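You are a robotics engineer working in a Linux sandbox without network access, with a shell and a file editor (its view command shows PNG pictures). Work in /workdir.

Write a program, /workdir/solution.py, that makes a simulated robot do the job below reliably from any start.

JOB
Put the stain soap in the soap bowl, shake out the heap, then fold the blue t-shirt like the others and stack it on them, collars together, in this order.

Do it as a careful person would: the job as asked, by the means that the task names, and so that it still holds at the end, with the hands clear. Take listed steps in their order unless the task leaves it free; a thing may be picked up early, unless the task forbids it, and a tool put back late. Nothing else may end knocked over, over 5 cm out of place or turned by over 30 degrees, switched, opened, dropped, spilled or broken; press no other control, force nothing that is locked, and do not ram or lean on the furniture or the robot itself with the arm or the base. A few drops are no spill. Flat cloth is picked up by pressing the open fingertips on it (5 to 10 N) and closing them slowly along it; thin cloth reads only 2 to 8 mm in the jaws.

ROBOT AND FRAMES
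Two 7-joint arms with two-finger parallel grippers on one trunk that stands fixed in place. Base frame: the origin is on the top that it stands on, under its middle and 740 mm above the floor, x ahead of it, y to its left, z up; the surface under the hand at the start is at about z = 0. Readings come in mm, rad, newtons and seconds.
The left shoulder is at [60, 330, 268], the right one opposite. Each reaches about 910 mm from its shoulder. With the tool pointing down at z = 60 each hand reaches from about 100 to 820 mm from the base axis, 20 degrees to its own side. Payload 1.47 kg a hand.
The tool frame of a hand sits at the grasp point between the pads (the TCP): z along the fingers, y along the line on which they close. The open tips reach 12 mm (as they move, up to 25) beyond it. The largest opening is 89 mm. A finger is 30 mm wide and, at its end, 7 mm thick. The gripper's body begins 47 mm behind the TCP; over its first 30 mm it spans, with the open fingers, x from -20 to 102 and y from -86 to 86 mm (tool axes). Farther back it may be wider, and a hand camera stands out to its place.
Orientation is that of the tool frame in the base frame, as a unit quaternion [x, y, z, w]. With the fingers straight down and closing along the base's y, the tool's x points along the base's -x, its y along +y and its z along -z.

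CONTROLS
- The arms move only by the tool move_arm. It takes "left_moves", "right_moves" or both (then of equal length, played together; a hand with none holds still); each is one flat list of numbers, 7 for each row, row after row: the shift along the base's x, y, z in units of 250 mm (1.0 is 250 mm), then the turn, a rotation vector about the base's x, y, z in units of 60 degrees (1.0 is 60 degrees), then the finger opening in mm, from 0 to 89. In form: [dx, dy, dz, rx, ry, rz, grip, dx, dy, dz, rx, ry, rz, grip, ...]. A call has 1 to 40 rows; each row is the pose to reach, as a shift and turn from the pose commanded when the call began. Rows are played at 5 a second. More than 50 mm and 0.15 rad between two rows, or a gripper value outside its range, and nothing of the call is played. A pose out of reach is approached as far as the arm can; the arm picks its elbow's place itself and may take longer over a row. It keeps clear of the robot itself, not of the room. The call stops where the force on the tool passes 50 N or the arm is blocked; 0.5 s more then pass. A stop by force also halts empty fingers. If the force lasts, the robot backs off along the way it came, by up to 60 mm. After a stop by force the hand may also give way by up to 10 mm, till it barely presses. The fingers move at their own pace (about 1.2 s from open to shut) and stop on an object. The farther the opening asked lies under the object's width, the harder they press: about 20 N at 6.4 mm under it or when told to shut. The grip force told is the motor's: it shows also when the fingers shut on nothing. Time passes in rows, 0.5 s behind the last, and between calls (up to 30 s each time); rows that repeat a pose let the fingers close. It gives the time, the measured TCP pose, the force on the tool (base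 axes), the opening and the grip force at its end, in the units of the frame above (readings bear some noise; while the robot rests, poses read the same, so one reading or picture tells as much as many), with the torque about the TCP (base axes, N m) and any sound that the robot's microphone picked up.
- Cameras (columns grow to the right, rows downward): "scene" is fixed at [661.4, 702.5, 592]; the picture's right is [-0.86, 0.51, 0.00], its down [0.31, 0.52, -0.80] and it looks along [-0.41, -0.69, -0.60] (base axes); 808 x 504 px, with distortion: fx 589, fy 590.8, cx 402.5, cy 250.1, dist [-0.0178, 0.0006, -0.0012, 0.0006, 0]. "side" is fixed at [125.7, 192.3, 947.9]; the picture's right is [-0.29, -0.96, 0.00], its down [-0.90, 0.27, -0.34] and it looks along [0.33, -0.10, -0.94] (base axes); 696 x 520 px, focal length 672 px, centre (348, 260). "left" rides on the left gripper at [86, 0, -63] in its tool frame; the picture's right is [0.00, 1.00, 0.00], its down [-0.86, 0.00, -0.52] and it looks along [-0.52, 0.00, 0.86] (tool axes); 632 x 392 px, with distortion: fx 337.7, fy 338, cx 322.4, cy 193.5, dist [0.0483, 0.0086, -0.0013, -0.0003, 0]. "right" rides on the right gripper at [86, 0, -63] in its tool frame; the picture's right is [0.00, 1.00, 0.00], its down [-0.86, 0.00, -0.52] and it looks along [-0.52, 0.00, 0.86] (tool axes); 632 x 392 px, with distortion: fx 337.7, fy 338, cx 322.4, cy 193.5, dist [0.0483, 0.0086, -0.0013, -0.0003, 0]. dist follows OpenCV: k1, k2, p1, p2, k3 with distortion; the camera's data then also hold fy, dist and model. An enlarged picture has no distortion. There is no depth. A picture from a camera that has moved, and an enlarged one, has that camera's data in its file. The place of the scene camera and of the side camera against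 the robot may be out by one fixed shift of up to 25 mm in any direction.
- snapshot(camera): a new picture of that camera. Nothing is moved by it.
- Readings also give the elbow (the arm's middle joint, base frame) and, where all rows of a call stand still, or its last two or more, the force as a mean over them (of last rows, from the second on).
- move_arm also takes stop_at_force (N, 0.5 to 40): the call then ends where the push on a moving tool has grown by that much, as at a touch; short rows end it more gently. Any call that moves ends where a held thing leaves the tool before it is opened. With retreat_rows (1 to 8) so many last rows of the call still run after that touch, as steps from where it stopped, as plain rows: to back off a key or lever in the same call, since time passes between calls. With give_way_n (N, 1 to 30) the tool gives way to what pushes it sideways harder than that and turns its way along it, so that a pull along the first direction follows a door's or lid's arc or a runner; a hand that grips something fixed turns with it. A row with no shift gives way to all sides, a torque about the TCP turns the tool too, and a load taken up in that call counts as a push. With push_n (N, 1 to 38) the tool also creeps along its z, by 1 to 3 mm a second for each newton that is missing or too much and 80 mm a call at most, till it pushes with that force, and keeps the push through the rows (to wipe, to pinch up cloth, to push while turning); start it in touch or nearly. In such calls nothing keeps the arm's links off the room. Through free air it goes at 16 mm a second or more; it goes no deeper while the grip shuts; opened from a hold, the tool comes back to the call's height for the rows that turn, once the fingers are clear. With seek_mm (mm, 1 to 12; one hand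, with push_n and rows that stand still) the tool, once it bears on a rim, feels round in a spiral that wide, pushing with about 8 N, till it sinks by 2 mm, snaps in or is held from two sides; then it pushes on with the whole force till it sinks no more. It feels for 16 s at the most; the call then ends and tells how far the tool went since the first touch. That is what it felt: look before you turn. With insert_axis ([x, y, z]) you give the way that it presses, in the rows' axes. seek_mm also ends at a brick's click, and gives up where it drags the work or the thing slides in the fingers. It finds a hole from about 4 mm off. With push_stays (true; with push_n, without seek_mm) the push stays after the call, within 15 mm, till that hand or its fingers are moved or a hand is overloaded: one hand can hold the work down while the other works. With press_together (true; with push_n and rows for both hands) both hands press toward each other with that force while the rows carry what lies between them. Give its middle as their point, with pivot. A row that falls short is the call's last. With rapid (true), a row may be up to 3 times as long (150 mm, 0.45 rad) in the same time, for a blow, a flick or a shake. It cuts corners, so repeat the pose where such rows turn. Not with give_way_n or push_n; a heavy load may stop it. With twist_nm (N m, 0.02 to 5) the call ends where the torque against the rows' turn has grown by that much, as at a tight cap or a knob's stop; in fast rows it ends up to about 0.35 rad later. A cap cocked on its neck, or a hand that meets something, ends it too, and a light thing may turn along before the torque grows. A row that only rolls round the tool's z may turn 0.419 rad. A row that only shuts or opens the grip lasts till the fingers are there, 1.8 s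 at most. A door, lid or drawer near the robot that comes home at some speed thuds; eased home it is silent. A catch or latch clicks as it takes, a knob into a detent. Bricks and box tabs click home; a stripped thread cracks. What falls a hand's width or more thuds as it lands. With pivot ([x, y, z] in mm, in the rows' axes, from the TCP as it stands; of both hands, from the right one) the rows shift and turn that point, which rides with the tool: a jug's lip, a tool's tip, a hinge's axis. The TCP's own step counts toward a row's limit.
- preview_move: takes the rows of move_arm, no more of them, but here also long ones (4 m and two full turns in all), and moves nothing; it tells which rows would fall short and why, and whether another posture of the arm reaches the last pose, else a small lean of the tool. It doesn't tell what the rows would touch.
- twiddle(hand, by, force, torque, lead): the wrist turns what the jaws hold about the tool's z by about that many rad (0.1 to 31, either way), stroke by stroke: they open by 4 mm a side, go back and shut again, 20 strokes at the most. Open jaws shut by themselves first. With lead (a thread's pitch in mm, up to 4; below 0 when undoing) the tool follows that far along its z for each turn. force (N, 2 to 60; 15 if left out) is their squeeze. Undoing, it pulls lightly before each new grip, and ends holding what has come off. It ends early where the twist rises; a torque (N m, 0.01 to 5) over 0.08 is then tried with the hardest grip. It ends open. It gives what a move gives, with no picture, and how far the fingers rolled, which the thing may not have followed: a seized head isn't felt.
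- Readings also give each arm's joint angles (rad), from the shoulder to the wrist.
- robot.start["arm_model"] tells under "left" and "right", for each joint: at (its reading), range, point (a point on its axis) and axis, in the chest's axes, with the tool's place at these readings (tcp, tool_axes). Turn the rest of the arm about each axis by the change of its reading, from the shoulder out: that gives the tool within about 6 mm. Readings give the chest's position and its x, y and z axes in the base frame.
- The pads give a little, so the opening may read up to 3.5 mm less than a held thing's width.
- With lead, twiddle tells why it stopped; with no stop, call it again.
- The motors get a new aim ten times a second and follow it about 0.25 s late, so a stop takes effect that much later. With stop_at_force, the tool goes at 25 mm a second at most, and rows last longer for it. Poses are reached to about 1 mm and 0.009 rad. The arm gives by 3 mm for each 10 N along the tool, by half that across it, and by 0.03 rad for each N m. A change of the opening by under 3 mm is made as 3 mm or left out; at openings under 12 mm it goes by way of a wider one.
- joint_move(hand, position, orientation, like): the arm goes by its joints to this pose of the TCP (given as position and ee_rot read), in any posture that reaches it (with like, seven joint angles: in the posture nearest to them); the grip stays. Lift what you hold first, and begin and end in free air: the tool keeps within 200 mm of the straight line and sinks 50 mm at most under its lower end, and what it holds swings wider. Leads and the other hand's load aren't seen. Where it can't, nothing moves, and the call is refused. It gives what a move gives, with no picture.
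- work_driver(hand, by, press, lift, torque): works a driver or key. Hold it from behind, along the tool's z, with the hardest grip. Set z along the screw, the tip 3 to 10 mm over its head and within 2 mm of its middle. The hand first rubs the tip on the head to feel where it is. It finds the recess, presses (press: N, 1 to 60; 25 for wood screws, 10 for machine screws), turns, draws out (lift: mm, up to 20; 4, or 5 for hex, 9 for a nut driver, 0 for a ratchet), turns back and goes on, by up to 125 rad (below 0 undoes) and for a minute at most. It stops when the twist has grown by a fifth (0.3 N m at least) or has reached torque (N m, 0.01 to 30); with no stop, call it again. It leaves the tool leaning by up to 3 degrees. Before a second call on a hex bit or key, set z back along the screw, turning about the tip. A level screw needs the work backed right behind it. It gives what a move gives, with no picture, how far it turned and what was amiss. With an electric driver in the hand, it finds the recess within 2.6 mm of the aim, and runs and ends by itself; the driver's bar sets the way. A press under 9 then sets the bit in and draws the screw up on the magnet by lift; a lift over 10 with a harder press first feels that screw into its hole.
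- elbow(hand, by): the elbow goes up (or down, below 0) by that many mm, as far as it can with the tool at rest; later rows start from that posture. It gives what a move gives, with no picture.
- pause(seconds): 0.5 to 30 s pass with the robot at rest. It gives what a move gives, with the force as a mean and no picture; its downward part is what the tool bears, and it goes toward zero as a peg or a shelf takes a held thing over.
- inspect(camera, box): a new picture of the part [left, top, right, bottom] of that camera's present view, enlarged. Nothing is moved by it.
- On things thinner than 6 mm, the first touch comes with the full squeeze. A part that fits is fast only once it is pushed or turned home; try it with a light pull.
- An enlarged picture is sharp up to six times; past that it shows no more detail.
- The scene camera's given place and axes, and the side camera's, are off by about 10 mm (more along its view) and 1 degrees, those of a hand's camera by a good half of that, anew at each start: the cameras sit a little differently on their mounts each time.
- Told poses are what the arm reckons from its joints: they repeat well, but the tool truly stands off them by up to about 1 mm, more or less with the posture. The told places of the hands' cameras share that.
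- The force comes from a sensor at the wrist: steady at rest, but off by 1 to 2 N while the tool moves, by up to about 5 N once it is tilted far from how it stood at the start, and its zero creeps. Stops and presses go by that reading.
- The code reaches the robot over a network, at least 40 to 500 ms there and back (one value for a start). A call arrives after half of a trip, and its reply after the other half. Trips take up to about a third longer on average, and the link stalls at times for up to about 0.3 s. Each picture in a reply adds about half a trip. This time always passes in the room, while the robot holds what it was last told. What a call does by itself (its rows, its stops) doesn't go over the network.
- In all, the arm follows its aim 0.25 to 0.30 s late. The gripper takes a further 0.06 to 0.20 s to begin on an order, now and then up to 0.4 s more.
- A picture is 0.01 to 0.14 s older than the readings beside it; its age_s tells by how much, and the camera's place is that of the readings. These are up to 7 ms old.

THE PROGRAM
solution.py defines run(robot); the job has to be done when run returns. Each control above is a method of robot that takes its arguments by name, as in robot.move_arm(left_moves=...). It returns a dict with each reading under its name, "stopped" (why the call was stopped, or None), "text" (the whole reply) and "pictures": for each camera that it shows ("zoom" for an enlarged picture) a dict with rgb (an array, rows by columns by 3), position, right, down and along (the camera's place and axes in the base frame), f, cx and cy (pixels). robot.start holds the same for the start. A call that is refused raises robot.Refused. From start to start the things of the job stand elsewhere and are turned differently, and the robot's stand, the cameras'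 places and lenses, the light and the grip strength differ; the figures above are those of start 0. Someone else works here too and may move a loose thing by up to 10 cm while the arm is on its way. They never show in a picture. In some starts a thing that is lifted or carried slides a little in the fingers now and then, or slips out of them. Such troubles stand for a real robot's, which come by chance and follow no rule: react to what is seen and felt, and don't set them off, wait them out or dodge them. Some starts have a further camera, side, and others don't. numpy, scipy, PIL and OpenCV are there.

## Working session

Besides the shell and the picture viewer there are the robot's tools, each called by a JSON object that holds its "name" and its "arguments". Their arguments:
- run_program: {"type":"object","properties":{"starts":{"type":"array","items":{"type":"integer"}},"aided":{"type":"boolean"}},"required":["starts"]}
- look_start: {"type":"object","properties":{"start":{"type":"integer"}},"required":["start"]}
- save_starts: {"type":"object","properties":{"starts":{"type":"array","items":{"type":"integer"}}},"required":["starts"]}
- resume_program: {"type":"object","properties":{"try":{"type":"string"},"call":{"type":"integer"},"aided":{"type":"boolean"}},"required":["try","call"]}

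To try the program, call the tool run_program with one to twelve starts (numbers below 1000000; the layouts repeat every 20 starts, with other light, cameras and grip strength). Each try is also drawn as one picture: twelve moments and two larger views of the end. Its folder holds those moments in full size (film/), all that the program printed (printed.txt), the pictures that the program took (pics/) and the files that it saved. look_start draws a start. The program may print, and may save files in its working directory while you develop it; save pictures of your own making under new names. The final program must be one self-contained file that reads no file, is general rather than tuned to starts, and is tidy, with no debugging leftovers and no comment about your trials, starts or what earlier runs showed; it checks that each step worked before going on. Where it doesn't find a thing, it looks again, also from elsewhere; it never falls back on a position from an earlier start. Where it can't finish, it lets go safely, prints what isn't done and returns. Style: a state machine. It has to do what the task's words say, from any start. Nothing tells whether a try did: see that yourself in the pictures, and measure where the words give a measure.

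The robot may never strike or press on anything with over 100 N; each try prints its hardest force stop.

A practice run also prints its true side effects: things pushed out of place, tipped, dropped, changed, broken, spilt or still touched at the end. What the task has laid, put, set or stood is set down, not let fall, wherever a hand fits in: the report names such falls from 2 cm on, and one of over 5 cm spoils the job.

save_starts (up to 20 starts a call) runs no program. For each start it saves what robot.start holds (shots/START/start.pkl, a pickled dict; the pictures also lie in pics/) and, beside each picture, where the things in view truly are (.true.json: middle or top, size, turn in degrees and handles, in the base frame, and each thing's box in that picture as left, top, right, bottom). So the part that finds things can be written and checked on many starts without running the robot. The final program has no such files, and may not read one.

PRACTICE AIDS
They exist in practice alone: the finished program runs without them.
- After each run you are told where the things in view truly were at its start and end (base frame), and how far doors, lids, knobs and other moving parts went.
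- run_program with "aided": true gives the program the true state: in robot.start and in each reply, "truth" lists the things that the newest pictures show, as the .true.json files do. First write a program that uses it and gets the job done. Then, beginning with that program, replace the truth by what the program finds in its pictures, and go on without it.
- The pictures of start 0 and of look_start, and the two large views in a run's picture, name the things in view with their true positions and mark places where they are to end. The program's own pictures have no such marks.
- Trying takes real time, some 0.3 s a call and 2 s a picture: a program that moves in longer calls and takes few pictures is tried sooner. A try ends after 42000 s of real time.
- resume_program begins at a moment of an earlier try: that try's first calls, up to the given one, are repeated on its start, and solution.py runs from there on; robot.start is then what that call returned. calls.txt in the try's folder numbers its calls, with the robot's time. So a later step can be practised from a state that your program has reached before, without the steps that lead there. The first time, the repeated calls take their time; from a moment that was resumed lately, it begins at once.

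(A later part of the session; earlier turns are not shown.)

```bash
cd /workdir; cat src/e_job.py
```

```text
# Half outlines, from the hands' end on, of the room needed: by the flat shirt, by the shirt held by any two points,
# and by the shirt laid down only to change hands.
FLAT = [(-30, 160), (0, 178), (250, 178), (280, 212), (365, 268), (450, 170), (490, 60)]
SHAKEN = [(0, 235), (100, 215), (370, 185)]
TURNED = [(-30, 160), (0, 178), (300, 200), (420, 120)]
HALF_WIDTH = 104.0


class Job:
    """The state machine: each state does one step, checks it and returns the next state."""
    MAX_STEPS, MAX_LIFTS = 45, 11

    def __init__(self, robot):
        self.rig = Rig(robot)
        self.eyes, self.hands = Eyes(self.rig), Hands(self.rig)
        self.soap = self.bowl = self.pile = self.cloth = self.spot = self.rough_spot = self.frame = None
        self.soap_done = self.stacked = False
        self.count = collections.Counter()

    def run(self):
        state = self.survey
        for _ in range(self.MAX_STEPS):
            try:
                state = state()
            except Trouble as trouble:
                print('Trouble in %s: %s' % (state.__name__, trouble))
                self.let_go()
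                state = self.size_up if self.soap_done and state != self.survey else self.survey
            if state is None:
                break
        self.let_go()
        for done, what in ((self.soap_done, 'the soap is not in its bowl'), (self.stacked, 'the blue shirt is not neatly on the pile')):
            if not done:
                print('Not done:', what)

    def attempt(self, name, limit):
        self.count[name] += 1
        return self.count[name] <= limit

    def let_go(self):
        """Sets down whatever the hands hold, and takes them clear."""
        rig = self.rig
        holding = [h for h in HANDS if rig.grip[h] < 14 and rig.opening(h) > rig.grip[h] + .8]

        def lower():
            if holding and max(rig.pose[h][0][2] for h in holding) > 110:
                rig.move({h: [(at(rig.pose[h][0], 110), tool(heading(rig.pose[h][1].apply([1, 0, 0]))))] for h in holding})
            if holding and min(rig.pose[h][0][2] for h in holding) > 25:
                rig.move({h: [touching(rig.pose[h][0], 6, rig.pose[h][1])] for h in holding}, stop_at_force=4)

        def open_up():
            for hand in holding:
                rig.set_grip([hand], min(rig.opening(hand) + 16, 89))

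        def rise():
            low = [h for h in HANDS if rig.pose[h][0][2] < 110]
            if low:
                rig.shift(low, np.array([0, 0, 120.0]))

        for step in (lower, open_up, rise, rig.rest):
            try:
                step()
            except Trouble as trouble:
                print('Trouble in letting go:', trouble)

    def survey(self):
        if not self.attempt('survey', 5):
            return None
        views, table = self.eyes.look_round(25 * (self.count['survey'] - 1)), self.eyes.table
        patch = Patch(table.centre, (table.length / 2, table.width / 2), 2.5, table.angle)
        self.bowl, self.soap, self.pile = (find(views, patch, table) for find in (find_bowl, find_soap, find_pile))
        blue = patch.blobs(sum(view.colours(patch, 20)['blue'].astype(int) for view in views) > 1, 8000)
        if self.bowl is None or not self.soap or not self.pile or not blue:
            return self.survey
        self.shirt_at = patch.xy[blue[0]].mean(0)
        self.soap_done = norm(self.soap.centre - self.bowl) < 35
        return self.size_up if self.soap_done else self.put_soap

    def plan_soap(self):
        soap, bowl, heap = self.soap, self.bowl, self.shirt_at
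        across = unit(heading(bowl - soap.centre) + 90)
        vias = [(soap.centre + bowl) / 2 + k * across for k in (0, 80, -80, 160, -160)]
        via = min(vias, key=lambda p: max(220 - norm(p - heap), 0) + max(230 - p[0], 0) + max(self.eyes.table.outside(p) + 120, 0))
        passing = np.r_[np.linspace(soap.centre, via, 6)[1:], np.linspace(via, bowl, 6)]
        z = 110 if norm(passing - heap).min() > 170 else 185

        def options(hand, _):
            found = []
            for flip, (lean, cost), turn in itertools.product((0, 180), LEANS, (0, 45, -45, 90, -90, 135, -135)):
                first, middle, last = (tool(soap.angle + flip + k * turn, lean) for k in (0, .5, 1))
                grasp, inside = touching(soap.centre, 4, first), touching(bowl, 9, last)
                found.append(Option([backed(grasp, 185), grasp, (at(soap.centre, z), first), (at(via, z), middle),
                                     backed(inside, 155), inside], cost + abs(turn) / 90))
            return found

        return self.rig.assign([soap], options)

    def put_soap(self):
        if not self.attempt('soap', 6):
            return None
        rig, plan = self.rig, self.plan_soap()
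        (hand, option), = plan.options.items()
        _, (_, turn), lift, via, _, (_, last) = option.path
        rig.approach(plan, 72)
        for close in (False, True):
            seen = find_soap([self.eyes.shoot(hand)], Patch(self.soap.centre, 180, 1.5), self.eyes.table)
            if not seen or norm(seen.centre - self.soap.centre) > 12 or abs(wrap(seen.angle - self.soap.angle, 180)) > 14:
                rig.move({hand: [lift]})
                return self.check_soap
            if not close:
                self.soap = seen
                rig.move({hand: [backed(touching(seen.centre, 4, turn), 46)]}, step=40)
        grasp = touching(self.soap.centre, 4, turn)
        rig.move({hand: [grasp]}, stop_at_force=8)
        if rig.pose[hand][0][2] < grasp[0][2] + 10:
            rig.set_grip([hand], 10)
        try:
            if 18 < rig.opening(hand) < 55:
                rig.move({hand: [lift, via]})
                self.lower_soap(hand, last)
        except Trouble as trouble:
            print('Trouble in carrying the soap:', trouble)
        self.let_go()
        return self.check_soap

    def lower_soap(self, hand, turn):
        """Finds the bowl under the hand and sets the soap down in it; after an early touch it looks once more."""
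        rig = self.rig
        for last_try in (False, True):
            rig.move({hand: [backed(touching(self.bowl, 9, turn), 155)]})
            bowl = find_bowl([self.eyes.shoot(hand)], Patch(self.bowl, 200, 2.0), self.eyes.table)
            self.bowl = self.bowl if bowl is None else bowl
            inside = touching(self.bowl, 9, turn)
            rig.move({hand: [backed(inside, 40)]})
            rig.move({hand: [inside]}, stop_at_force=4)
            if last_try or rig.pose[hand][0][2] < inside[0][2] + 20:
                rig.set_grip([hand], min(rig.opening(hand) + 13, 89))
                return rig.move({hand: [backed(inside, 130)]})

    def check_soap(self):
        for place in (self.bowl, self.soap.centre):
            view, patch = self.eyes.above(place, 520), Patch(place, 400, 2.0)
            bowl, soap = find_bowl([view], patch, self.eyes.table), find_soap([view], patch, self.eyes.table)
            self.bowl = self.bowl if bowl is None else bowl
            if soap:
                self.soap, self.soap_done = soap, norm(soap.centre - self.bowl) < 35
                return self.size_up if self.soap_done else self.put_soap
        return self.survey

    def look(self, z=4.0, height=690.0):
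        """Looks at the shirt from above, again from another place if it isn't seen whole."""
        angle = self.frame.angle if self.frame else 0.0
        for turn in (0, 45, -45):
            self.cloth = Cloth(self.eyes.above(self.shirt_at, height, angle + turn), self.eyes.table, z)
            off, self.shirt_at = norm(self.cloth.centre - self.shirt_at), self.cloth.centre
            if self.cloth.whole and off < 150:
                break
            height = 690.0
        return self.cloth

    def hazard(self, points, clear=0.0):
        """The price of cloth at these points: off the table, or near the bowl or the robot's feet."""
        over = lambda x: np.maximum(x, 0).max(-1) ** 2 / 40
        return (over(self.eyes.table.outside(points) + clear + 5) + 2 * over(BOWL_RADIUS + 40 + clear - norm(points - self.bowl))
                + over(130 + clear - norm(points)) + sum(over(160 + clear - norm(points - arm.base)) for arm in self.rig.arms.values()))

    def flap_jobs(self, frame, side, hem, sleeve, half=(HALF_WIDTH, HALF_WIDTH)):
        """The pinches that take the hem's corner and the sleeve over a line along the body."""
        out, jobs = side * frame.axes[1], []
        for point, beside, style, line in ((hem, -frame.axes[0], FLAP_HEM, half[0]), (sleeve, None, FLAP_SLEEVE, half[1])):
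            pinch = style.pinch(point, out, beside)
            jobs.append((pinch, pinch[0] - (2 * ((pinch[0] - frame.centre) @ out - line) - style.loss) * out, style))
        return jobs

    @staticmethod
    def half_jobs(frame, length, shoulders):
        """The pinches that take both shoulders over to the hem."""
        jobs = []
        for side, shoulder in zip((1, -1), shoulders):
            pinch = HALF.pinch(shoulder, frame.axes[0], side * frame.axes[1])
            along, across = frame.local(pinch[0])
            jobs.append((pinch, frame.point(length - along + HALF.loss, across), HALF))
        return jobs

    def plan_hem_lay(self, body, turn_over, spot):
        """Takes the hem's corners, with the hands swapped if the shirt is to be turned over."""
        pinches = [HEM_LAY.pinch(body.point(0, side * body.width / 2), -body.axes[0], side * body.axes[1]) for side in (1, -1)]
        span = min(norm(pinches[0][0] - pinches[1][0]), 314)
        plan = self.hands.plan_lay(pinches[::-1] if turn_over else pinches, spot, HEM_LAY, span)
        plan.span = span
        return plan

    def plan_shake(self, pinches, spot):
        return cheapest(self.hands.plan_lay(order, spot, HEAP) for order in (pinches, pinches[::-1]))

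    def best_place(self, half, angles, rehearse):
        """Where to lay the shirt: clear of everything, at an angle of low price, and with the steps from there in reach."""
        half = np.array(half, float)
        corners = np.r_[half, half[::-1] * [1, -1], half[:1]]
        outline = np.concatenate([np.linspace(a, b, 5) for a, b in zip(corners, corners[1:])])
        outline = np.r_[outline, outline[::2] * [1, .6], outline[::2] * [1, .2]]
        places = np.stack(np.meshgrid(np.arange(150, 520, 10.0), np.arange(-340, 340, 10.0)), -1).reshape(-1, 2)
        found = []
        for angle, price in angles.items():
            points = places[:, None] + outline @ [unit(angle), unit(angle + 90)]
            cost = (self.hazard(points) + np.maximum(25 - self.pile.outside(points), 0).max(1) ** 2 / 40
                    + price + (norm(points.mean(1) - [420, 0]) / 90) ** 2)
            for _ in range(3):
                best = cost.argmin()
                found.append((cost[best], Box(places[best], angle, 0, 0)))
                cost[norm(places - places[best]) < 45] = np.inf
        place, least = None, np.inf
        for cost, candidate in sorted(found, key=lambda f: f[0])[:24]:
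            if cost + 10 < least:
                cost += rehearse(candidate, least - cost)
                place, least = (candidate, cost) if cost < least or not place else (place, least)
        return place

    def rehearse_folding(self, spot, budget):
        """What it would cost to lay, fold and stack the shirt with its hem at the spot, as far as the budget goes."""
        hands, cost = self.hands, 0.0
        plans = [lambda: hands.plan_fold(self.half_jobs(spot, 480, [spot.point(455, side * HALF_WIDTH) for side in (1, -1)]))]
        plans += [lambda side=side: hands.plan_fold(self.flap_jobs(spot, side, spot.point(0, side * 176), spot.point(365, side * 255)))
                  for side in (1, -1)]
        plans += [lambda: self.plan_hem_lay(Box(spot.point(330, 0), spot.angle + 180, 0, HEM), True, spot)]
        for plan in plans:
            cost += plan().cost if cost < budget else 0
        return cost

    def rehearse_shaking(self, place, _):
        pinches = [(place.point(200, side * 100), place.angle) for side in (1, -1)]
        return (self.hands.plan_lay(pinches, place, HEAP).cost
                + self.plan_hem_lay(Box(place.point(350, 0), place.angle + 180, 0, HEM), True, self.spot).cost)

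    def choose_spots(self):
        angles = range(-40, 101, 10)
        self.spot = self.best_place(FLAT, {a: (wrap(a - self.pile.angle) / 21) ** 2 for a in angles}, self.rehearse_folding)
        self.rough_spot = self.best_place(SHAKEN, {a: (a / 20) ** 2 for a in angles}, self.rehearse_shaking)
        return self.size_up

    def size_up(self):
        """Looks at how the shirt lies and picks the step that suits it."""
        if not self.spot:
            return self.choose_spots
        cloth = self.look(height=690.0 if self.frame else 450.0)
        body = cloth.body()
        if body and not body.face_up and abs(wrap(body.angle - self.spot.angle)) < 35:
            neck = cloth.neck(body)
            edges = cloth.edges(body, (60, 140, 220))
            if norm(neck - body.centre) > 435 and (edges[1] + edges[-1]).min() > 325:
                self.frame = Box(body.centre, heading(neck - body.centre), norm(neck - body.centre), body.width)
                self.count['flap'] = 0
                return self.fold_side
        if not self.attempt('lift', self.MAX_LIFTS):
            return None
        return self.lay_flat if body else self.shake_out

    def shake_out(self):
        """Lifts the shirt by two of its ends, or by the nearest points to them that are in reach."""
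        cloth, pairs, plans = self.cloth, [], []
        for a, b in cloth.tips()[:3]:
            near = [(tip, point) for tip, other in ((a, b), (b, a)) for point in cloth.beside(other, tip)[:4]]
            pairs += [(a, b)] + sorted(near, key=lambda pair: min(norm(pair[1] - a), norm(pair[1] - b)))
        for rank, pair in enumerate(pairs):
            if cheapest(plans).cost > 12 + 5 * rank:
                plans.append(self.plan_shake([cloth.pinch(tip) for tip in pair], self.rough_spot))
        if cheapest(plans).cost > 2 * FEASIBLE:
            raise Trouble('no two points of the shirt are in reach')
        self.frame, self.shirt_at = self.rough_spot, self.rough_spot.point(200, 0)
        self.hands.lay(cheapest(plans), self.rough_spot, HEAP)
        return self.size_up

    def lay_flat(self):
        """Lays the shirt face down by its hem; first sideways, where the hands would have to cross for that."""
        body, spot = self.cloth.body(), self.spot
        plan = self.plan_hem_lay(body, body.face_up, spot)
        if plan.cost > 1.5 * FEASIBLE:
            def rehearse(place, _):
                laid = Box(place.centre, place.angle, 0, HEM)
                return self.plan_hem_lay(body, not body.face_up, place).cost + self.plan_hem_lay(laid, True, self.spot).cost

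            spot = self.best_place(TURNED, {side * a: 0 for a in range(60, 121, 15) for side in (1, -1)}, rehearse)
            plan = self.plan_hem_lay(body, not body.face_up, spot)
        if plan.cost > 1.5 * FEASIBLE:
            return self.shake_out
        self.frame, self.shirt_at = spot, spot.point(240, 0)
        self.hands.lay(plan, spot, HEM_LAY, plan.span)
        return self.size_up

    def fold_side(self):
        """Folds in a side that is still out, with both hands at once where they can."""
        cloth, frame = self.cloth, self.frame
        edges = cloth.edges(frame, np.linspace(25, frame.length - 60, 12))
        out = {side: (edges[side][0] > HALF_WIDTH + 35, edges[side][7:].max() > HALF_WIDTH + 45) for side in (1, -1)}
        side = next((side for side in (1, -1) if any(out[side])), None)
        if not side:
            return self.fold_half
        if not self.attempt('flap', 5):
            return self.size_up
        other = edges[-side][[1, -2]] if not any(out[-side]) else np.full(2, HALF_WIDTH)
        jobs = self.flap_jobs(frame, side, frame.point(0, side * edges[side][0]), cloth.sleeve(frame, side),
                              HALF_WIDTH + np.clip((HALF_WIDTH - other) / 2, -6, 6))
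        jobs = [job for job, needed in zip(jobs, out[side]) if needed]
        plan = self.hands.plan_fold(jobs)
        if plan.cost > FEASIBLE:
            plan = self.hands.plan_fold(jobs[-1:])
        if plan.cost > FEASIBLE:
            raise Trouble('a side of the shirt is out of reach')
        self.hands.carry_out(plan)
        self.shirt_at = frame.point(frame.length / 2, 0)
        moved = norm(self.look(6).neck(frame) - frame.point(frame.length, 0))
        return self.fold_side if moved < 35 else self.size_up

    def fold_half(self):
        cloth = self.cloth
        strip = square_up(cloth.patch, cloth.mask, self.frame.angle)
        frame = Box(strip.point(-strip.length / 2, 0), strip.angle, 0, strip.width)
        length = frame.local(cloth.neck(frame))[0]
        plan = self.hands.plan_fold(self.half_jobs(frame, length, [cloth.corner(frame, length - 25, side * strip.width / 2) for side in (1, -1)]))
        if plan.cost > FEASIBLE:
            raise Trouble('the shoulders are out of reach')
        self.hands.carry_out(plan)
        self.frame, self.shirt_at = frame, frame.point(length / 4, 0)
        return self.stack

    def stack(self):
        pile = find_pile([self.eyes.above(self.pile.centre, 520)], Patch(self.pile.centre, 300, 2.0), self.eyes.table)
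        self.pile = pile or self.pile
        cloth = self.look(12, 520)
        packet = square_up(cloth.patch, cloth.mask, self.frame.angle)
        corners = {side: cloth.corner(packet, -packet.length / 2, side * packet.width / 2) for side in (1, -1)}
        plan = self.hands.plan_carry(packet, corners, self.pile)
        if plan.cost > 2 * FEASIBLE:
            raise Trouble('the pile is out of reach')
        self.frame, self.shirt_at = self.pile, self.pile.centre
        self.hands.carry_out(plan)
        return self.check_stack

    def check_stack(self):
        self.look(PILE_HEIGHT + 10, 520)
        self.stacked = True
        return None


def run(robot):
    Job(robot).run()
```

```bash
cd /workdir; cat src/b_sight.py src/c_cloth.py
```

```text
class Patch:
    """A top-down raster of a level plane; rows run along `angle`, columns to its left."""

    def __init__(self, centre, half, step, angle=0.0):
        self.step, self.axes = step, np.array([unit(angle), unit(angle + 90)])
        half = np.broadcast_to(half, 2)
        self.shape = tuple(int(2 * h / step) + 1 for h in half)
        self.corner = np.array(centre[:2], float) - half @ self.axes
        self.xy = self.world(np.moveaxis(np.indices(self.shape), 0, -1))

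    def world(self, cells):
        return self.corner + self.step * np.asarray(cells, float) @ self.axes

    def read(self, image, xy):
        """The image's values at base-frame points."""
        cells = np.moveaxis((xy - self.corner) @ self.axes.T / self.step, -1, 0)
        return ndimage.map_coordinates(image.astype(np.float32), cells, order=1, mode='nearest')

    def disc(self, radius):
        size = 2 * int(round(radius / self.step)) + 1
        return cv2.getStructuringElement(cv2.MORPH_ELLIPSE, (size, size))

    def morph(self, mask, operation, radius):
        return cv2.morphologyEx(mask.astype(np.uint8), operation, self.disc(radius)) > 0

    def depth(self, mask):
        """Distance from the mask's border in mm: positive inside, negative outside."""
        inner, outer = (cv2.distanceTransform(m.astype(np.uint8), cv2.DIST_L2, 0) for m in (mask, ~mask))
        return np.where(mask, inner - .5, .5 - outer) * self.step

    def blobs(self, mask, least):
        """The connected parts of the mask with at least that area, largest first."""
        count, labels, stats, _ = cv2.connectedComponentsWithStats(mask.astype(np.uint8))
        areas = stats[:, cv2.CC_STAT_AREA] * self.step ** 2
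        return [labels == k for k in sorted(range(1, count), key=lambda k: -areas[k]) if areas[k] >= least]

    def area(self, mask):
        return mask.sum() * self.step ** 2

    def outline(self, mask):
        contours = cv2.findContours(mask.astype(np.uint8), cv2.RETR_EXTERNAL, cv2.CHAIN_APPROX_NONE)[0]
        return self.world(max(contours, key=len)[:, 0, ::-1])

    def hull(self, mask):
        filled = np.zeros(self.shape, np.uint8)
        return cv2.fillConvexPoly(filled, cv2.convexHull(cv2.findNonZero(mask.astype(np.uint8))), 1) > 0


class Box:
    """A rectangle on the table: its length lies along the heading `angle`."""

    def __init__(self, centre, angle, length, width):
        self.centre, self.angle, self.length, self.width = np.array(centre, float), angle, length, width
        self.axes = np.array([unit(angle), unit(angle + 90)])

    @classmethod
    def around(cls, points):
        centre, (a, b), angle = cv2.minAreaRect(points.astype(np.float32))
        return cls(centre, angle, a, b) if a > b else cls(centre, angle + 90, b, a)

    def point(self, along, across):
        return self.centre + np.array([along, across]) @ self.axes

    def local(self, xy):
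        return (xy - self.centre) @ self.axes.T

    def outside(self, xy):
        """Distance of points from the rectangle, negative inside."""
        over = abs(self.local(xy)) - [self.length / 2, self.width / 2]
        return norm(np.maximum(over, 0)) + np.minimum(over.max(-1), 0)


class View:
    """A picture of a hand camera. Its colours are read as log ratios against the table's green."""

    def __init__(self, hand, picture, opening):
        self.hand, self.rgb = hand, np.ascontiguousarray(picture['rgb'])
        self.lens = np.array([[picture['f'], 0, picture['cx']], [0, picture.get('fy', picture['f']), picture['cy']], [0, 0, 1]])
        self.dist = np.array(picture.get('dist', [0] * 5), float)
        self.told = np.array([picture[k] for k in ('right', 'down', 'along')]).T, np.array(picture['position'])
        self.frame, self.position = self.told
        red, green, blue = np.moveaxis(np.log(cv2.GaussianBlur(self.rgb.astype(np.float32), (0, 0), .7) + 6), -1, 0)
        self.tones = np.dstack([green, red - green, blue - green])
        self.clear = np.ones(self.rgb.shape[:2], np.uint8)
        for side in (1, -1):
            finger = np.array([(x, side * y, z) for z, thick, wide in ((33 - opening / 7, 12, 10), (-35, 25, 22))
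                               for x in (-wide, wide) for y in (opening / 2 - 4, opening / 2 + thick)]) - [86, 0, -63]
            pixels = self.pixels(finger @ np.array([[0, 1, 0], [-.86, 0, -.52], [-.52, 0, .86]]).T)
            cv2.fillConvexPoly(self.clear, cv2.convexHull(pixels.astype(np.int32)), 0)

    def pixels(self, local):
        depth = np.maximum(local[..., 2], 1e-3)
        x, y = np.clip(local[..., 0] / depth, -3, 3), np.clip(local[..., 1] / depth, -3, 3)
        k1, k2, p1, p2, k3 = self.dist
        r2 = np.minimum(x * x + y * y, 1.5)
        gain = 1 + k1 * r2 + k2 * r2 ** 2 + k3 * r2 ** 3
        bent = np.stack([x * gain + 2 * p1 * x * y + p2 * (r2 + 2 * x * x), y * gain + p1 * (r2 + 2 * y * y) + 2 * p2 * x * y], -1)
        return (bent * np.diag(self.lens)[:2] + self.lens[:2, 2]).astype(np.float32)

    def rays(self, pixels):
        flat = cv2.undistortPoints(np.array(pixels, float).reshape(-1, 1, 2), self.lens, self.dist)[:, 0]
        rays = np.c_[flat, np.ones(len(flat))]
        return rays / norm(rays)[:, None]

    def mount(self, error):
        """Corrects the told camera pose by a turn and a shift in the camera's own axes."""
        frame, position = self.told
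        self.frame, self.position = frame @ Rot.from_rotvec(error[:3]).as_matrix(), position + frame @ error[3:]

    def onto(self, patch, z, image):
        pixels = self.pixels((np.dstack([patch.xy, np.full(patch.shape, z)]) - self.position) @ self.frame)
        return cv2.remap(image, pixels, None, cv2.INTER_LINEAR)

    def table_tones(self):
        patch = Patch((380, 0), (260, 380), 8)
        tones = self.onto(patch, 0, self.tones)[self.onto(patch, 0, self.clear) > 0]
        return tones[(tones[:, 1] < .12) & (tones[:, 1] > -.24) & (tones[:, 2] < -.04) & (tones[:, 2] > -.42)]

    def balance(self, green):
        """Takes the camera's cast and this picture's exposure out of the tones."""
        tones = self.table_tones()
        level = tones[norm(tones[:, 1:] - green[1:]) < .06, 0]
        self.tones = self.tones - np.float32([np.median(level) if len(level) > 40 else green[0], *green[1:]])

    def colours(self, patch, z):
        """Masks of the colours of the job's things on the plane at height z."""
        seen = self.onto(patch, z, self.clear) > 0
        light, red, blue = np.moveaxis(self.onto(patch, z, self.tones), -1, 0)
        masks = dict(green=(np.hypot(red + .02, blue - .02) < .11) & (abs(light) < .6),
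                     blue=(blue - .6 * red > .25) & (red < .04) & (blue > .12),
                     red=(red > .45) & (blue > -.14),
                     yellow=(light > .15) & (blue - .5 * red < -.17) & (red < .33),
                     white=(light > .27) & (blue > .02) & (red > -.08) & (red < .3), seen=seen)
        return {name: mask & seen for name, mask in masks.items()}


def mount_errors(views):
    """How each hand camera sits on its mount, from features that several pictures share."""
    sift, features, matches = cv2.SIFT_create(1500, contrastThreshold=.004), [], []
    for view in views:
        keys, looks = sift.detectAndCompute(cv2.cvtColor(view.rgb, cv2.COLOR_RGB2GRAY), view.clear)
        pixels = np.array([k.pt for k in keys])
        plain = cv2.erode((norm(view.tones[..., 1:]) < .13).astype(np.uint8), np.ones((9, 9)))
        features.append((view.rays(pixels), np.sqrt(looks / looks.sum(1, keepdims=True)), plain[tuple(pixels.T[::-1].astype(int))] > 0))
    for i, j in itertools.combinations(range(len(views)), 2):
        alike = features[i][1] @ features[j][1].T
        best, (second, first) = alike.argmax(1), np.sort(alike, 1)[:, -2:].T
        for a in np.flatnonzero((1 - first < .7 * (1 - second)) & (alike.argmax(0)[best] == np.arange(len(best)))):
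            matches.append([i, j, *features[i][0][a], *features[j][0][best[a]], features[i][2][a] & features[j][2][best[a]]])
    matches = np.array(matches).reshape(-1, 9)
    frames, positions = (np.array([view.told[k] for view in views]) for k in (0, 1))
    which, spread = [HANDS.index(view.hand) for view in views], np.repeat([.01, 5.0], 3)

    def meet(x):
        errors = (x.reshape(2, 6) * spread)[which]
        frame, position = frames @ Rot.from_rotvec(errors[:, :3]).as_matrix(), positions + (frames @ errors[:, 3:, None])[..., 0]
        i, j = matches[:, :2].T.astype(int)
        a, b = (frame[i] @ matches[:, 2:5, None])[..., 0], (frame[j] @ matches[:, 5:8, None])[..., 0]
        across, base = np.cross(a, b), position[j] - position[i]
        sine = np.maximum(norm(across), 1e-6)
        reach = (np.cross(base, b) * across).sum(1) / sine ** 2
        return (base * across).sum(1) / sine, position[i, 2] + reach * a[:, 2], sine

    def misfit(x):
        miss, height, sine = meet(x)
        return np.r_[miss, (height * sine)[matches[:, 8] > 0], 1.5 * x]

    x = np.zeros(12)
    miss, height, sine = meet(x)
    matches = matches[(abs(miss) < 30) & (height > -60) & (height < 160) & (sine > .12)]
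    for scale in (4, 1.5):
        x = least_squares(misfit, x, loss='cauchy', f_scale=scale).x
    return dict(zip(HANDS, x.reshape(2, 6) * spread))


def find_table(views):
    patch = Patch((500, 0), (900, 1300), 8)
    green = sum(patch.morph(view.colours(patch, 0)['green'], cv2.MORPH_OPEN, 16) for view in views) > 0
    table = Box.around(patch.outline(patch.blobs(green, 0)[0]))
    return Box(table.centre, table.angle, table.length + 20, table.width + 20)


def sightings(views, patch, z, colour, least, table):
    """Blobs of a colour on the table that a view shows whole, each with how steeply it is seen."""
    for view in views:
        colours = view.colours(patch, z)
        hidden = patch.morph(~colours['seen'], cv2.MORPH_DILATE, 6)
        for blob in patch.blobs(patch.morph(colours[colour], cv2.MORPH_OPEN, 4), least):
            centre = patch.xy[blob].mean(0)
            if table.outside(centre) < -20 and not (blob & hidden).any():
                yield blob, colours, norm(centre - view.position[:2]) / view.position[2] + view.position[2] / 2000


def find_bowl(views, patch, table):
    """The centre of the round white rim, or None."""
    found = []
    for blob, _, slant in sightings(views, patch, BOWL_HEIGHT, 'white', 4000, table):
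        centre, radius = cv2.minEnclosingCircle(patch.outline(blob).astype(np.float32))
        if abs(radius - BOWL_RADIUS) < 7 and patch.area(patch.hull(blob)) > .88 * np.pi * radius ** 2:
            found.append((slant, centre))
    return np.array(min(found)[1]) if found else None


def find_soap(views, patch, table):
    found = []
    for blob, _, slant in sightings(views, patch, SOAP[2] / 2, 'yellow', 900, table):
        box = Box.around(patch.outline(blob))
        if .6 * SOAP[0] < box.length < 1.5 * SOAP[0] and .8 * SOAP[2] < box.width < 1.6 * SOAP[1]:
            found.append((slant, box))
    return min(found, key=lambda f: f[0])[1] if found else None


def square_up(patch, mask, angle):
    """The rectangle along the middle parts of a roughly rectangular mask's four sides."""
    outline, centre = patch.outline(mask), patch.xy[mask].mean(0)
    for _ in range(3):
        axes = np.array([unit(angle), unit(angle + 90)])
        local, half = (outline - centre) @ axes.T, 2 * abs((patch.xy[mask] - centre) @ axes.T).mean(0)
        sides, tilts = {}, []
        for k, sign in itertools.product((0, 1), (1, -1)):
            side = local[(sign * local[:, k] > 0) & (abs(local[:, 1 - k]) < .75 * half[1 - k])]
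            sides[k, sign] = np.median(side[:, k]) + sign * patch.step / 2
            tilts.append((2 * k - 1) * np.degrees(np.arctan(np.polyfit(side[:, 1 - k], side[:, k], 1)[0])))
        centre = centre + np.array([sides[k, 1] + sides[k, -1] for k in (0, 1)]) / 2 @ axes
        angle += np.mean(tilts)
    return Box(centre, angle, *(sides[k, 1] - sides[k, -1] for k in (0, 1)))


def find_pile(views, patch, table):
    """The top shirt of the pile, its length heading from the collar to the end that shows the print."""
    found = []
    for blob, colours, slant in sightings(views, patch, PILE_HEIGHT - 6, 'red', 20000, table):
        shirt = patch.hull(blob)
        box, motif = Box.around(patch.outline(shirt)), colours['white'] & shirt
        if 150 < box.width and box.length < 300 and patch.area(motif) > 1000:
            toward = heading(patch.xy[motif].mean(0) - box.centre)
            found.append((slant, square_up(patch, shirt, toward + wrap(box.angle - toward, 90))))
    return min(found, key=lambda f: f[0])[1] if found else None


class Eyes:
    """Takes pictures with the hand cameras, once these are calibrated on a round of views."""
    ROUND = (((380, 330, 560), 0, 31), ((400, 20, 560), -70, 31), ((480, 330, 420), 55, 31), ((480, 200, 480), 0, 58))

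    def __init__(self, rig):
        self.rig, self.green, self.errors, self.table = rig, None, None, None

    def shoot(self, hand):
        view = View(hand, self.rig.robot.snapshot(camera=hand)['pictures'][hand], self.rig.opening(hand))
        if self.errors:
            view.balance(self.green[hand])
            view.mount(self.errors[hand])
        return view

    def look_round(self, offset=0.0):
        """Views of the whole table from both hands; the first round also calibrates the cameras."""
        views = [] if self.errors else [self.shoot(hand) for hand in HANDS]
        self.rig.rest()
        for hand in HANDS:
            if self.rig.grip[hand] < 85:
                self.rig.set_grip([hand], 89)
            for (x, y, z), camera, lean in self.ROUND:
                self.rig.jump(hand, (np.array([x - offset, y * SIDE[hand], z], float), tool(camera * SIDE[hand], lean)))
                views.append(self.shoot(hand))
            self.rig.rest([hand])
        if not self.errors:
            self.green = {h: np.median(np.concatenate([v.table_tones() for v in views if v.hand == h]), 0) for h in HANDS}
            for view in views:
                view.balance(self.green[view.hand])
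            self.errors = mount_errors(views)
            for view in views:
                view.mount(self.errors[view.hand])
            self.table = find_table(views)
        return views

    def above(self, xy, height=690.0, angle=0.0):
        """A view from as straight above the point as a hand gets, the picture's top toward `angle` if it can."""
        def options(hand, _):
            out, found = xy - self.rig.arms[hand].base, []
            for back, lower, turn in itertools.product((0, 100, 200, 300), (0, 70), (0, 30, -30, 60, -60, 90, -90)):
                if back and turn:
                    continue
                pose = tool(heading(out) if back else angle + turn, 31 + np.degrees(np.arctan2(back, height - lower)))
                camera = at(xy - back * out / norm(out), height - lower)
                found.append(Option([(camera - pose.apply([86, 0, -63 - TIP]), pose)],
                                    back / 15 + lower / 20 + abs(turn) / 20 + norm(out) / 150))
            return found

        plan = self.rig.assign([xy], options)
        self.rig.approach(plan, 89)
        return self.shoot(plan.hands[0])


class Cloth:
    """The blue shirt as one view shows it: its silhouette, outline and print."""

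    def __init__(self, view, table, z=4.0):
        wide = Patch(view.position, (520, 640), 4.0)
        blobs = wide.blobs(wide.morph(view.colours(wide, z)['blue'], cv2.MORPH_OPEN, 4), 1500)
        points = [wide.xy[b] for b in blobs if table.outside(wide.xy[b].mean(0)) < 0]
        if not points:
            raise Trouble('the blue shirt is not in view')
        low, high = np.concatenate(points).min(0), np.concatenate(points).max(0)
        self.patch = patch = Patch((low + high) / 2, (high - low) / 2 + 50, 1.0)
        colours = view.colours(patch, z)
        blue = np.any(patch.blobs(cv2.GaussianBlur(colours['blue'].astype(np.float32), (0, 0), 1.5) > .5, 800), 0)
        around, near = patch.morph(patch.hull(blue), cv2.MORPH_ERODE, 2), patch.depth(blue)
        self.motif = np.zeros(patch.shape, bool)
        for mark in patch.blobs(colours['white'], 60):
            self.motif |= mark & (around[mark].mean() > .7 and near[mark].max() > -7)
        joined = patch.morph(blue | self.motif, cv2.MORPH_CLOSE, 4) & patch.morph(self.motif, cv2.MORPH_DILATE, 8)
        self.mask = ndimage.binary_fill_holes(patch.blobs(blue | joined, 0)[0])
        self.motif &= self.mask
        self.whole = not (patch.morph(~colours['seen'], cv2.MORPH_DILATE, 4) & self.mask).any()
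        self.field = patch.depth(self.mask)
        self.outline, self.points = patch.outline(self.mask), patch.xy[self.mask]
        self.centre, self.area = self.points.mean(0), patch.area(self.mask)

    def depth(self, xy):
        return self.patch.read(self.field, xy)

    def pinch(self, tip):
        """The point and closing heading that take a tip of the outline with the least cloth under the open fingers."""
        point = tip - 10 * unit(heading(tip - self.points[norm(self.points - tip) < 30].mean(0)))
        fingers = np.array([(side * 26, across) for side in (1, -1) for across in (-12, 0, 12)])
        under = lambda angle: (np.maximum(self.depth(point + fingers @ [unit(angle), unit(angle + 90)]) + 5, 0) ** 2).sum()
        return point, min(range(0, 180, 5), key=under)

    def tips(self):
        """Pairs of points that stick out of the shirt's bulk, as cuffs and corners do; the likeliest pair first."""
        patch, tips = self.patch, []
        beyond = -patch.depth(self.field > 24) - 24
        for tip in patch.blobs(self.mask & (beyond > 3), 8)[:7]:
            points = patch.xy[tip & (beyond > beyond[tip].max() - 2)]
            tips.append((points.mean(0), patch.area(tip)))
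        worth = lambda a, b: min(norm(a[0] - b[0]), 450) ** 1.2 * np.sqrt(min(a[1], 150) * min(b[1], 150))
        return [(a[0], b[0]) for a, b in sorted(itertools.combinations(tips, 2), key=lambda pair: -worth(*pair))]

    def beside(self, tip, other):
        """Points of the outline near a tip, by falling distance from the other tip."""
        found = [tip]
        for point in self.outline[np.argsort(-norm(self.outline - other))]:
            if norm(point - tip) < 150 and norm(point - other) > 160 and norm(np.array(found) - point).min() > 35:
                found.append(point)
        return found[1:]

    def farthest(self, direction, among):
        """The outline's farthest point in a direction, among some of its points."""
        points = self.outline[among] if np.any(among) else self.outline
        reach = points @ direction
        return points[reach > reach.max() - 2].mean(0)

    def body(self):
        """The hem with both side seams, as a Box centred on the hem and heading for the collar; or None."""
        hem = [(0, y) for y in np.linspace(-.8, .8, 11)]
        marks = np.array(hem + [(x, side) for side in (1, -1) for x in np.linspace(40, 180, 8)])

        def misfit(x):
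            return np.r_[self.depth(x[:2] + (marks * [1, x[3] / 2]) @ [unit(x[2]), unit(x[2] + 90)]), (x[3] - HEM) / 8]

        corners = cv2.approxPolyDP(cv2.convexHull(self.outline.astype(np.float32)), 4, True)[:, 0].astype(float)
        guesses = []
        for a, b in itertools.permutations(corners, 2):
            angle = heading(a - b) - 90
            if 270 < norm(a - b) < 390 and (self.centre - a) @ unit(angle) > 80:
                guesses.append(np.r_[(a + b) / 2, angle, HEM])
        fits = [least_squares(misfit, x, loss='soft_l1', f_scale=4, x_scale=[4, 4, 1, 4], max_nfev=30).x
                for x in sorted(guesses, key=lambda x: abs(misfit(x)).mean())[:4]]
        for x in sorted(fits, key=lambda x: abs(misfit(x)).mean())[:1]:
            body = Box(x[:2], x[2], 0, x[3])
            body.misfit = abs(misfit(x)).mean()
            shown = body.local(self.patch.xy[self.motif])
            body.face_up = len(shown) * self.patch.step ** 2 > 600
            in_place = not body.face_up or ((abs(shown[:, 0] - 260) < 95) & (abs(shown[:, 1]) < 90)).mean() > .8
            if body.misfit < 4.5 and abs(x[3] - HEM) < 35 and in_place:
                return body
        return None

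    def corner(self, frame, along, across, reach=70):
        """The outline's corner near the frame's point (along, across), with `along` 0 at the hem."""
        outward = np.array([-1 if along < 100 else 1, np.sign(across)]) @ frame.axes / np.sqrt(2)
        return self.farthest(outward, norm(self.outline - frame.point(along, across)) < reach)

    def neck(self, frame):
        """The middle between the collar's two points."""
        local = frame.local(self.outline)
        return np.mean([self.farthest(frame.axes[0], abs(local[:, 1] - 60 * side) < 35) for side in (1, -1)], 0)

    def sleeve(self, frame, side):
        local = frame.local(self.outline)
        return self.farthest(np.array([.3, side]) @ frame.axes, local[:, 0] > 290)

    def edges(self, frame, stations):
        """How far the cloth reaches to the left and to the right of the frame's axis at each station."""
        local = frame.local(self.points)
        rows = [local[abs(local[:, 0] - x) < 6, 1] for x in stations]
        return {side: np.array([(side * row).max(initial=0) + 1 for row in rows]) for side in (1, -1)}
```

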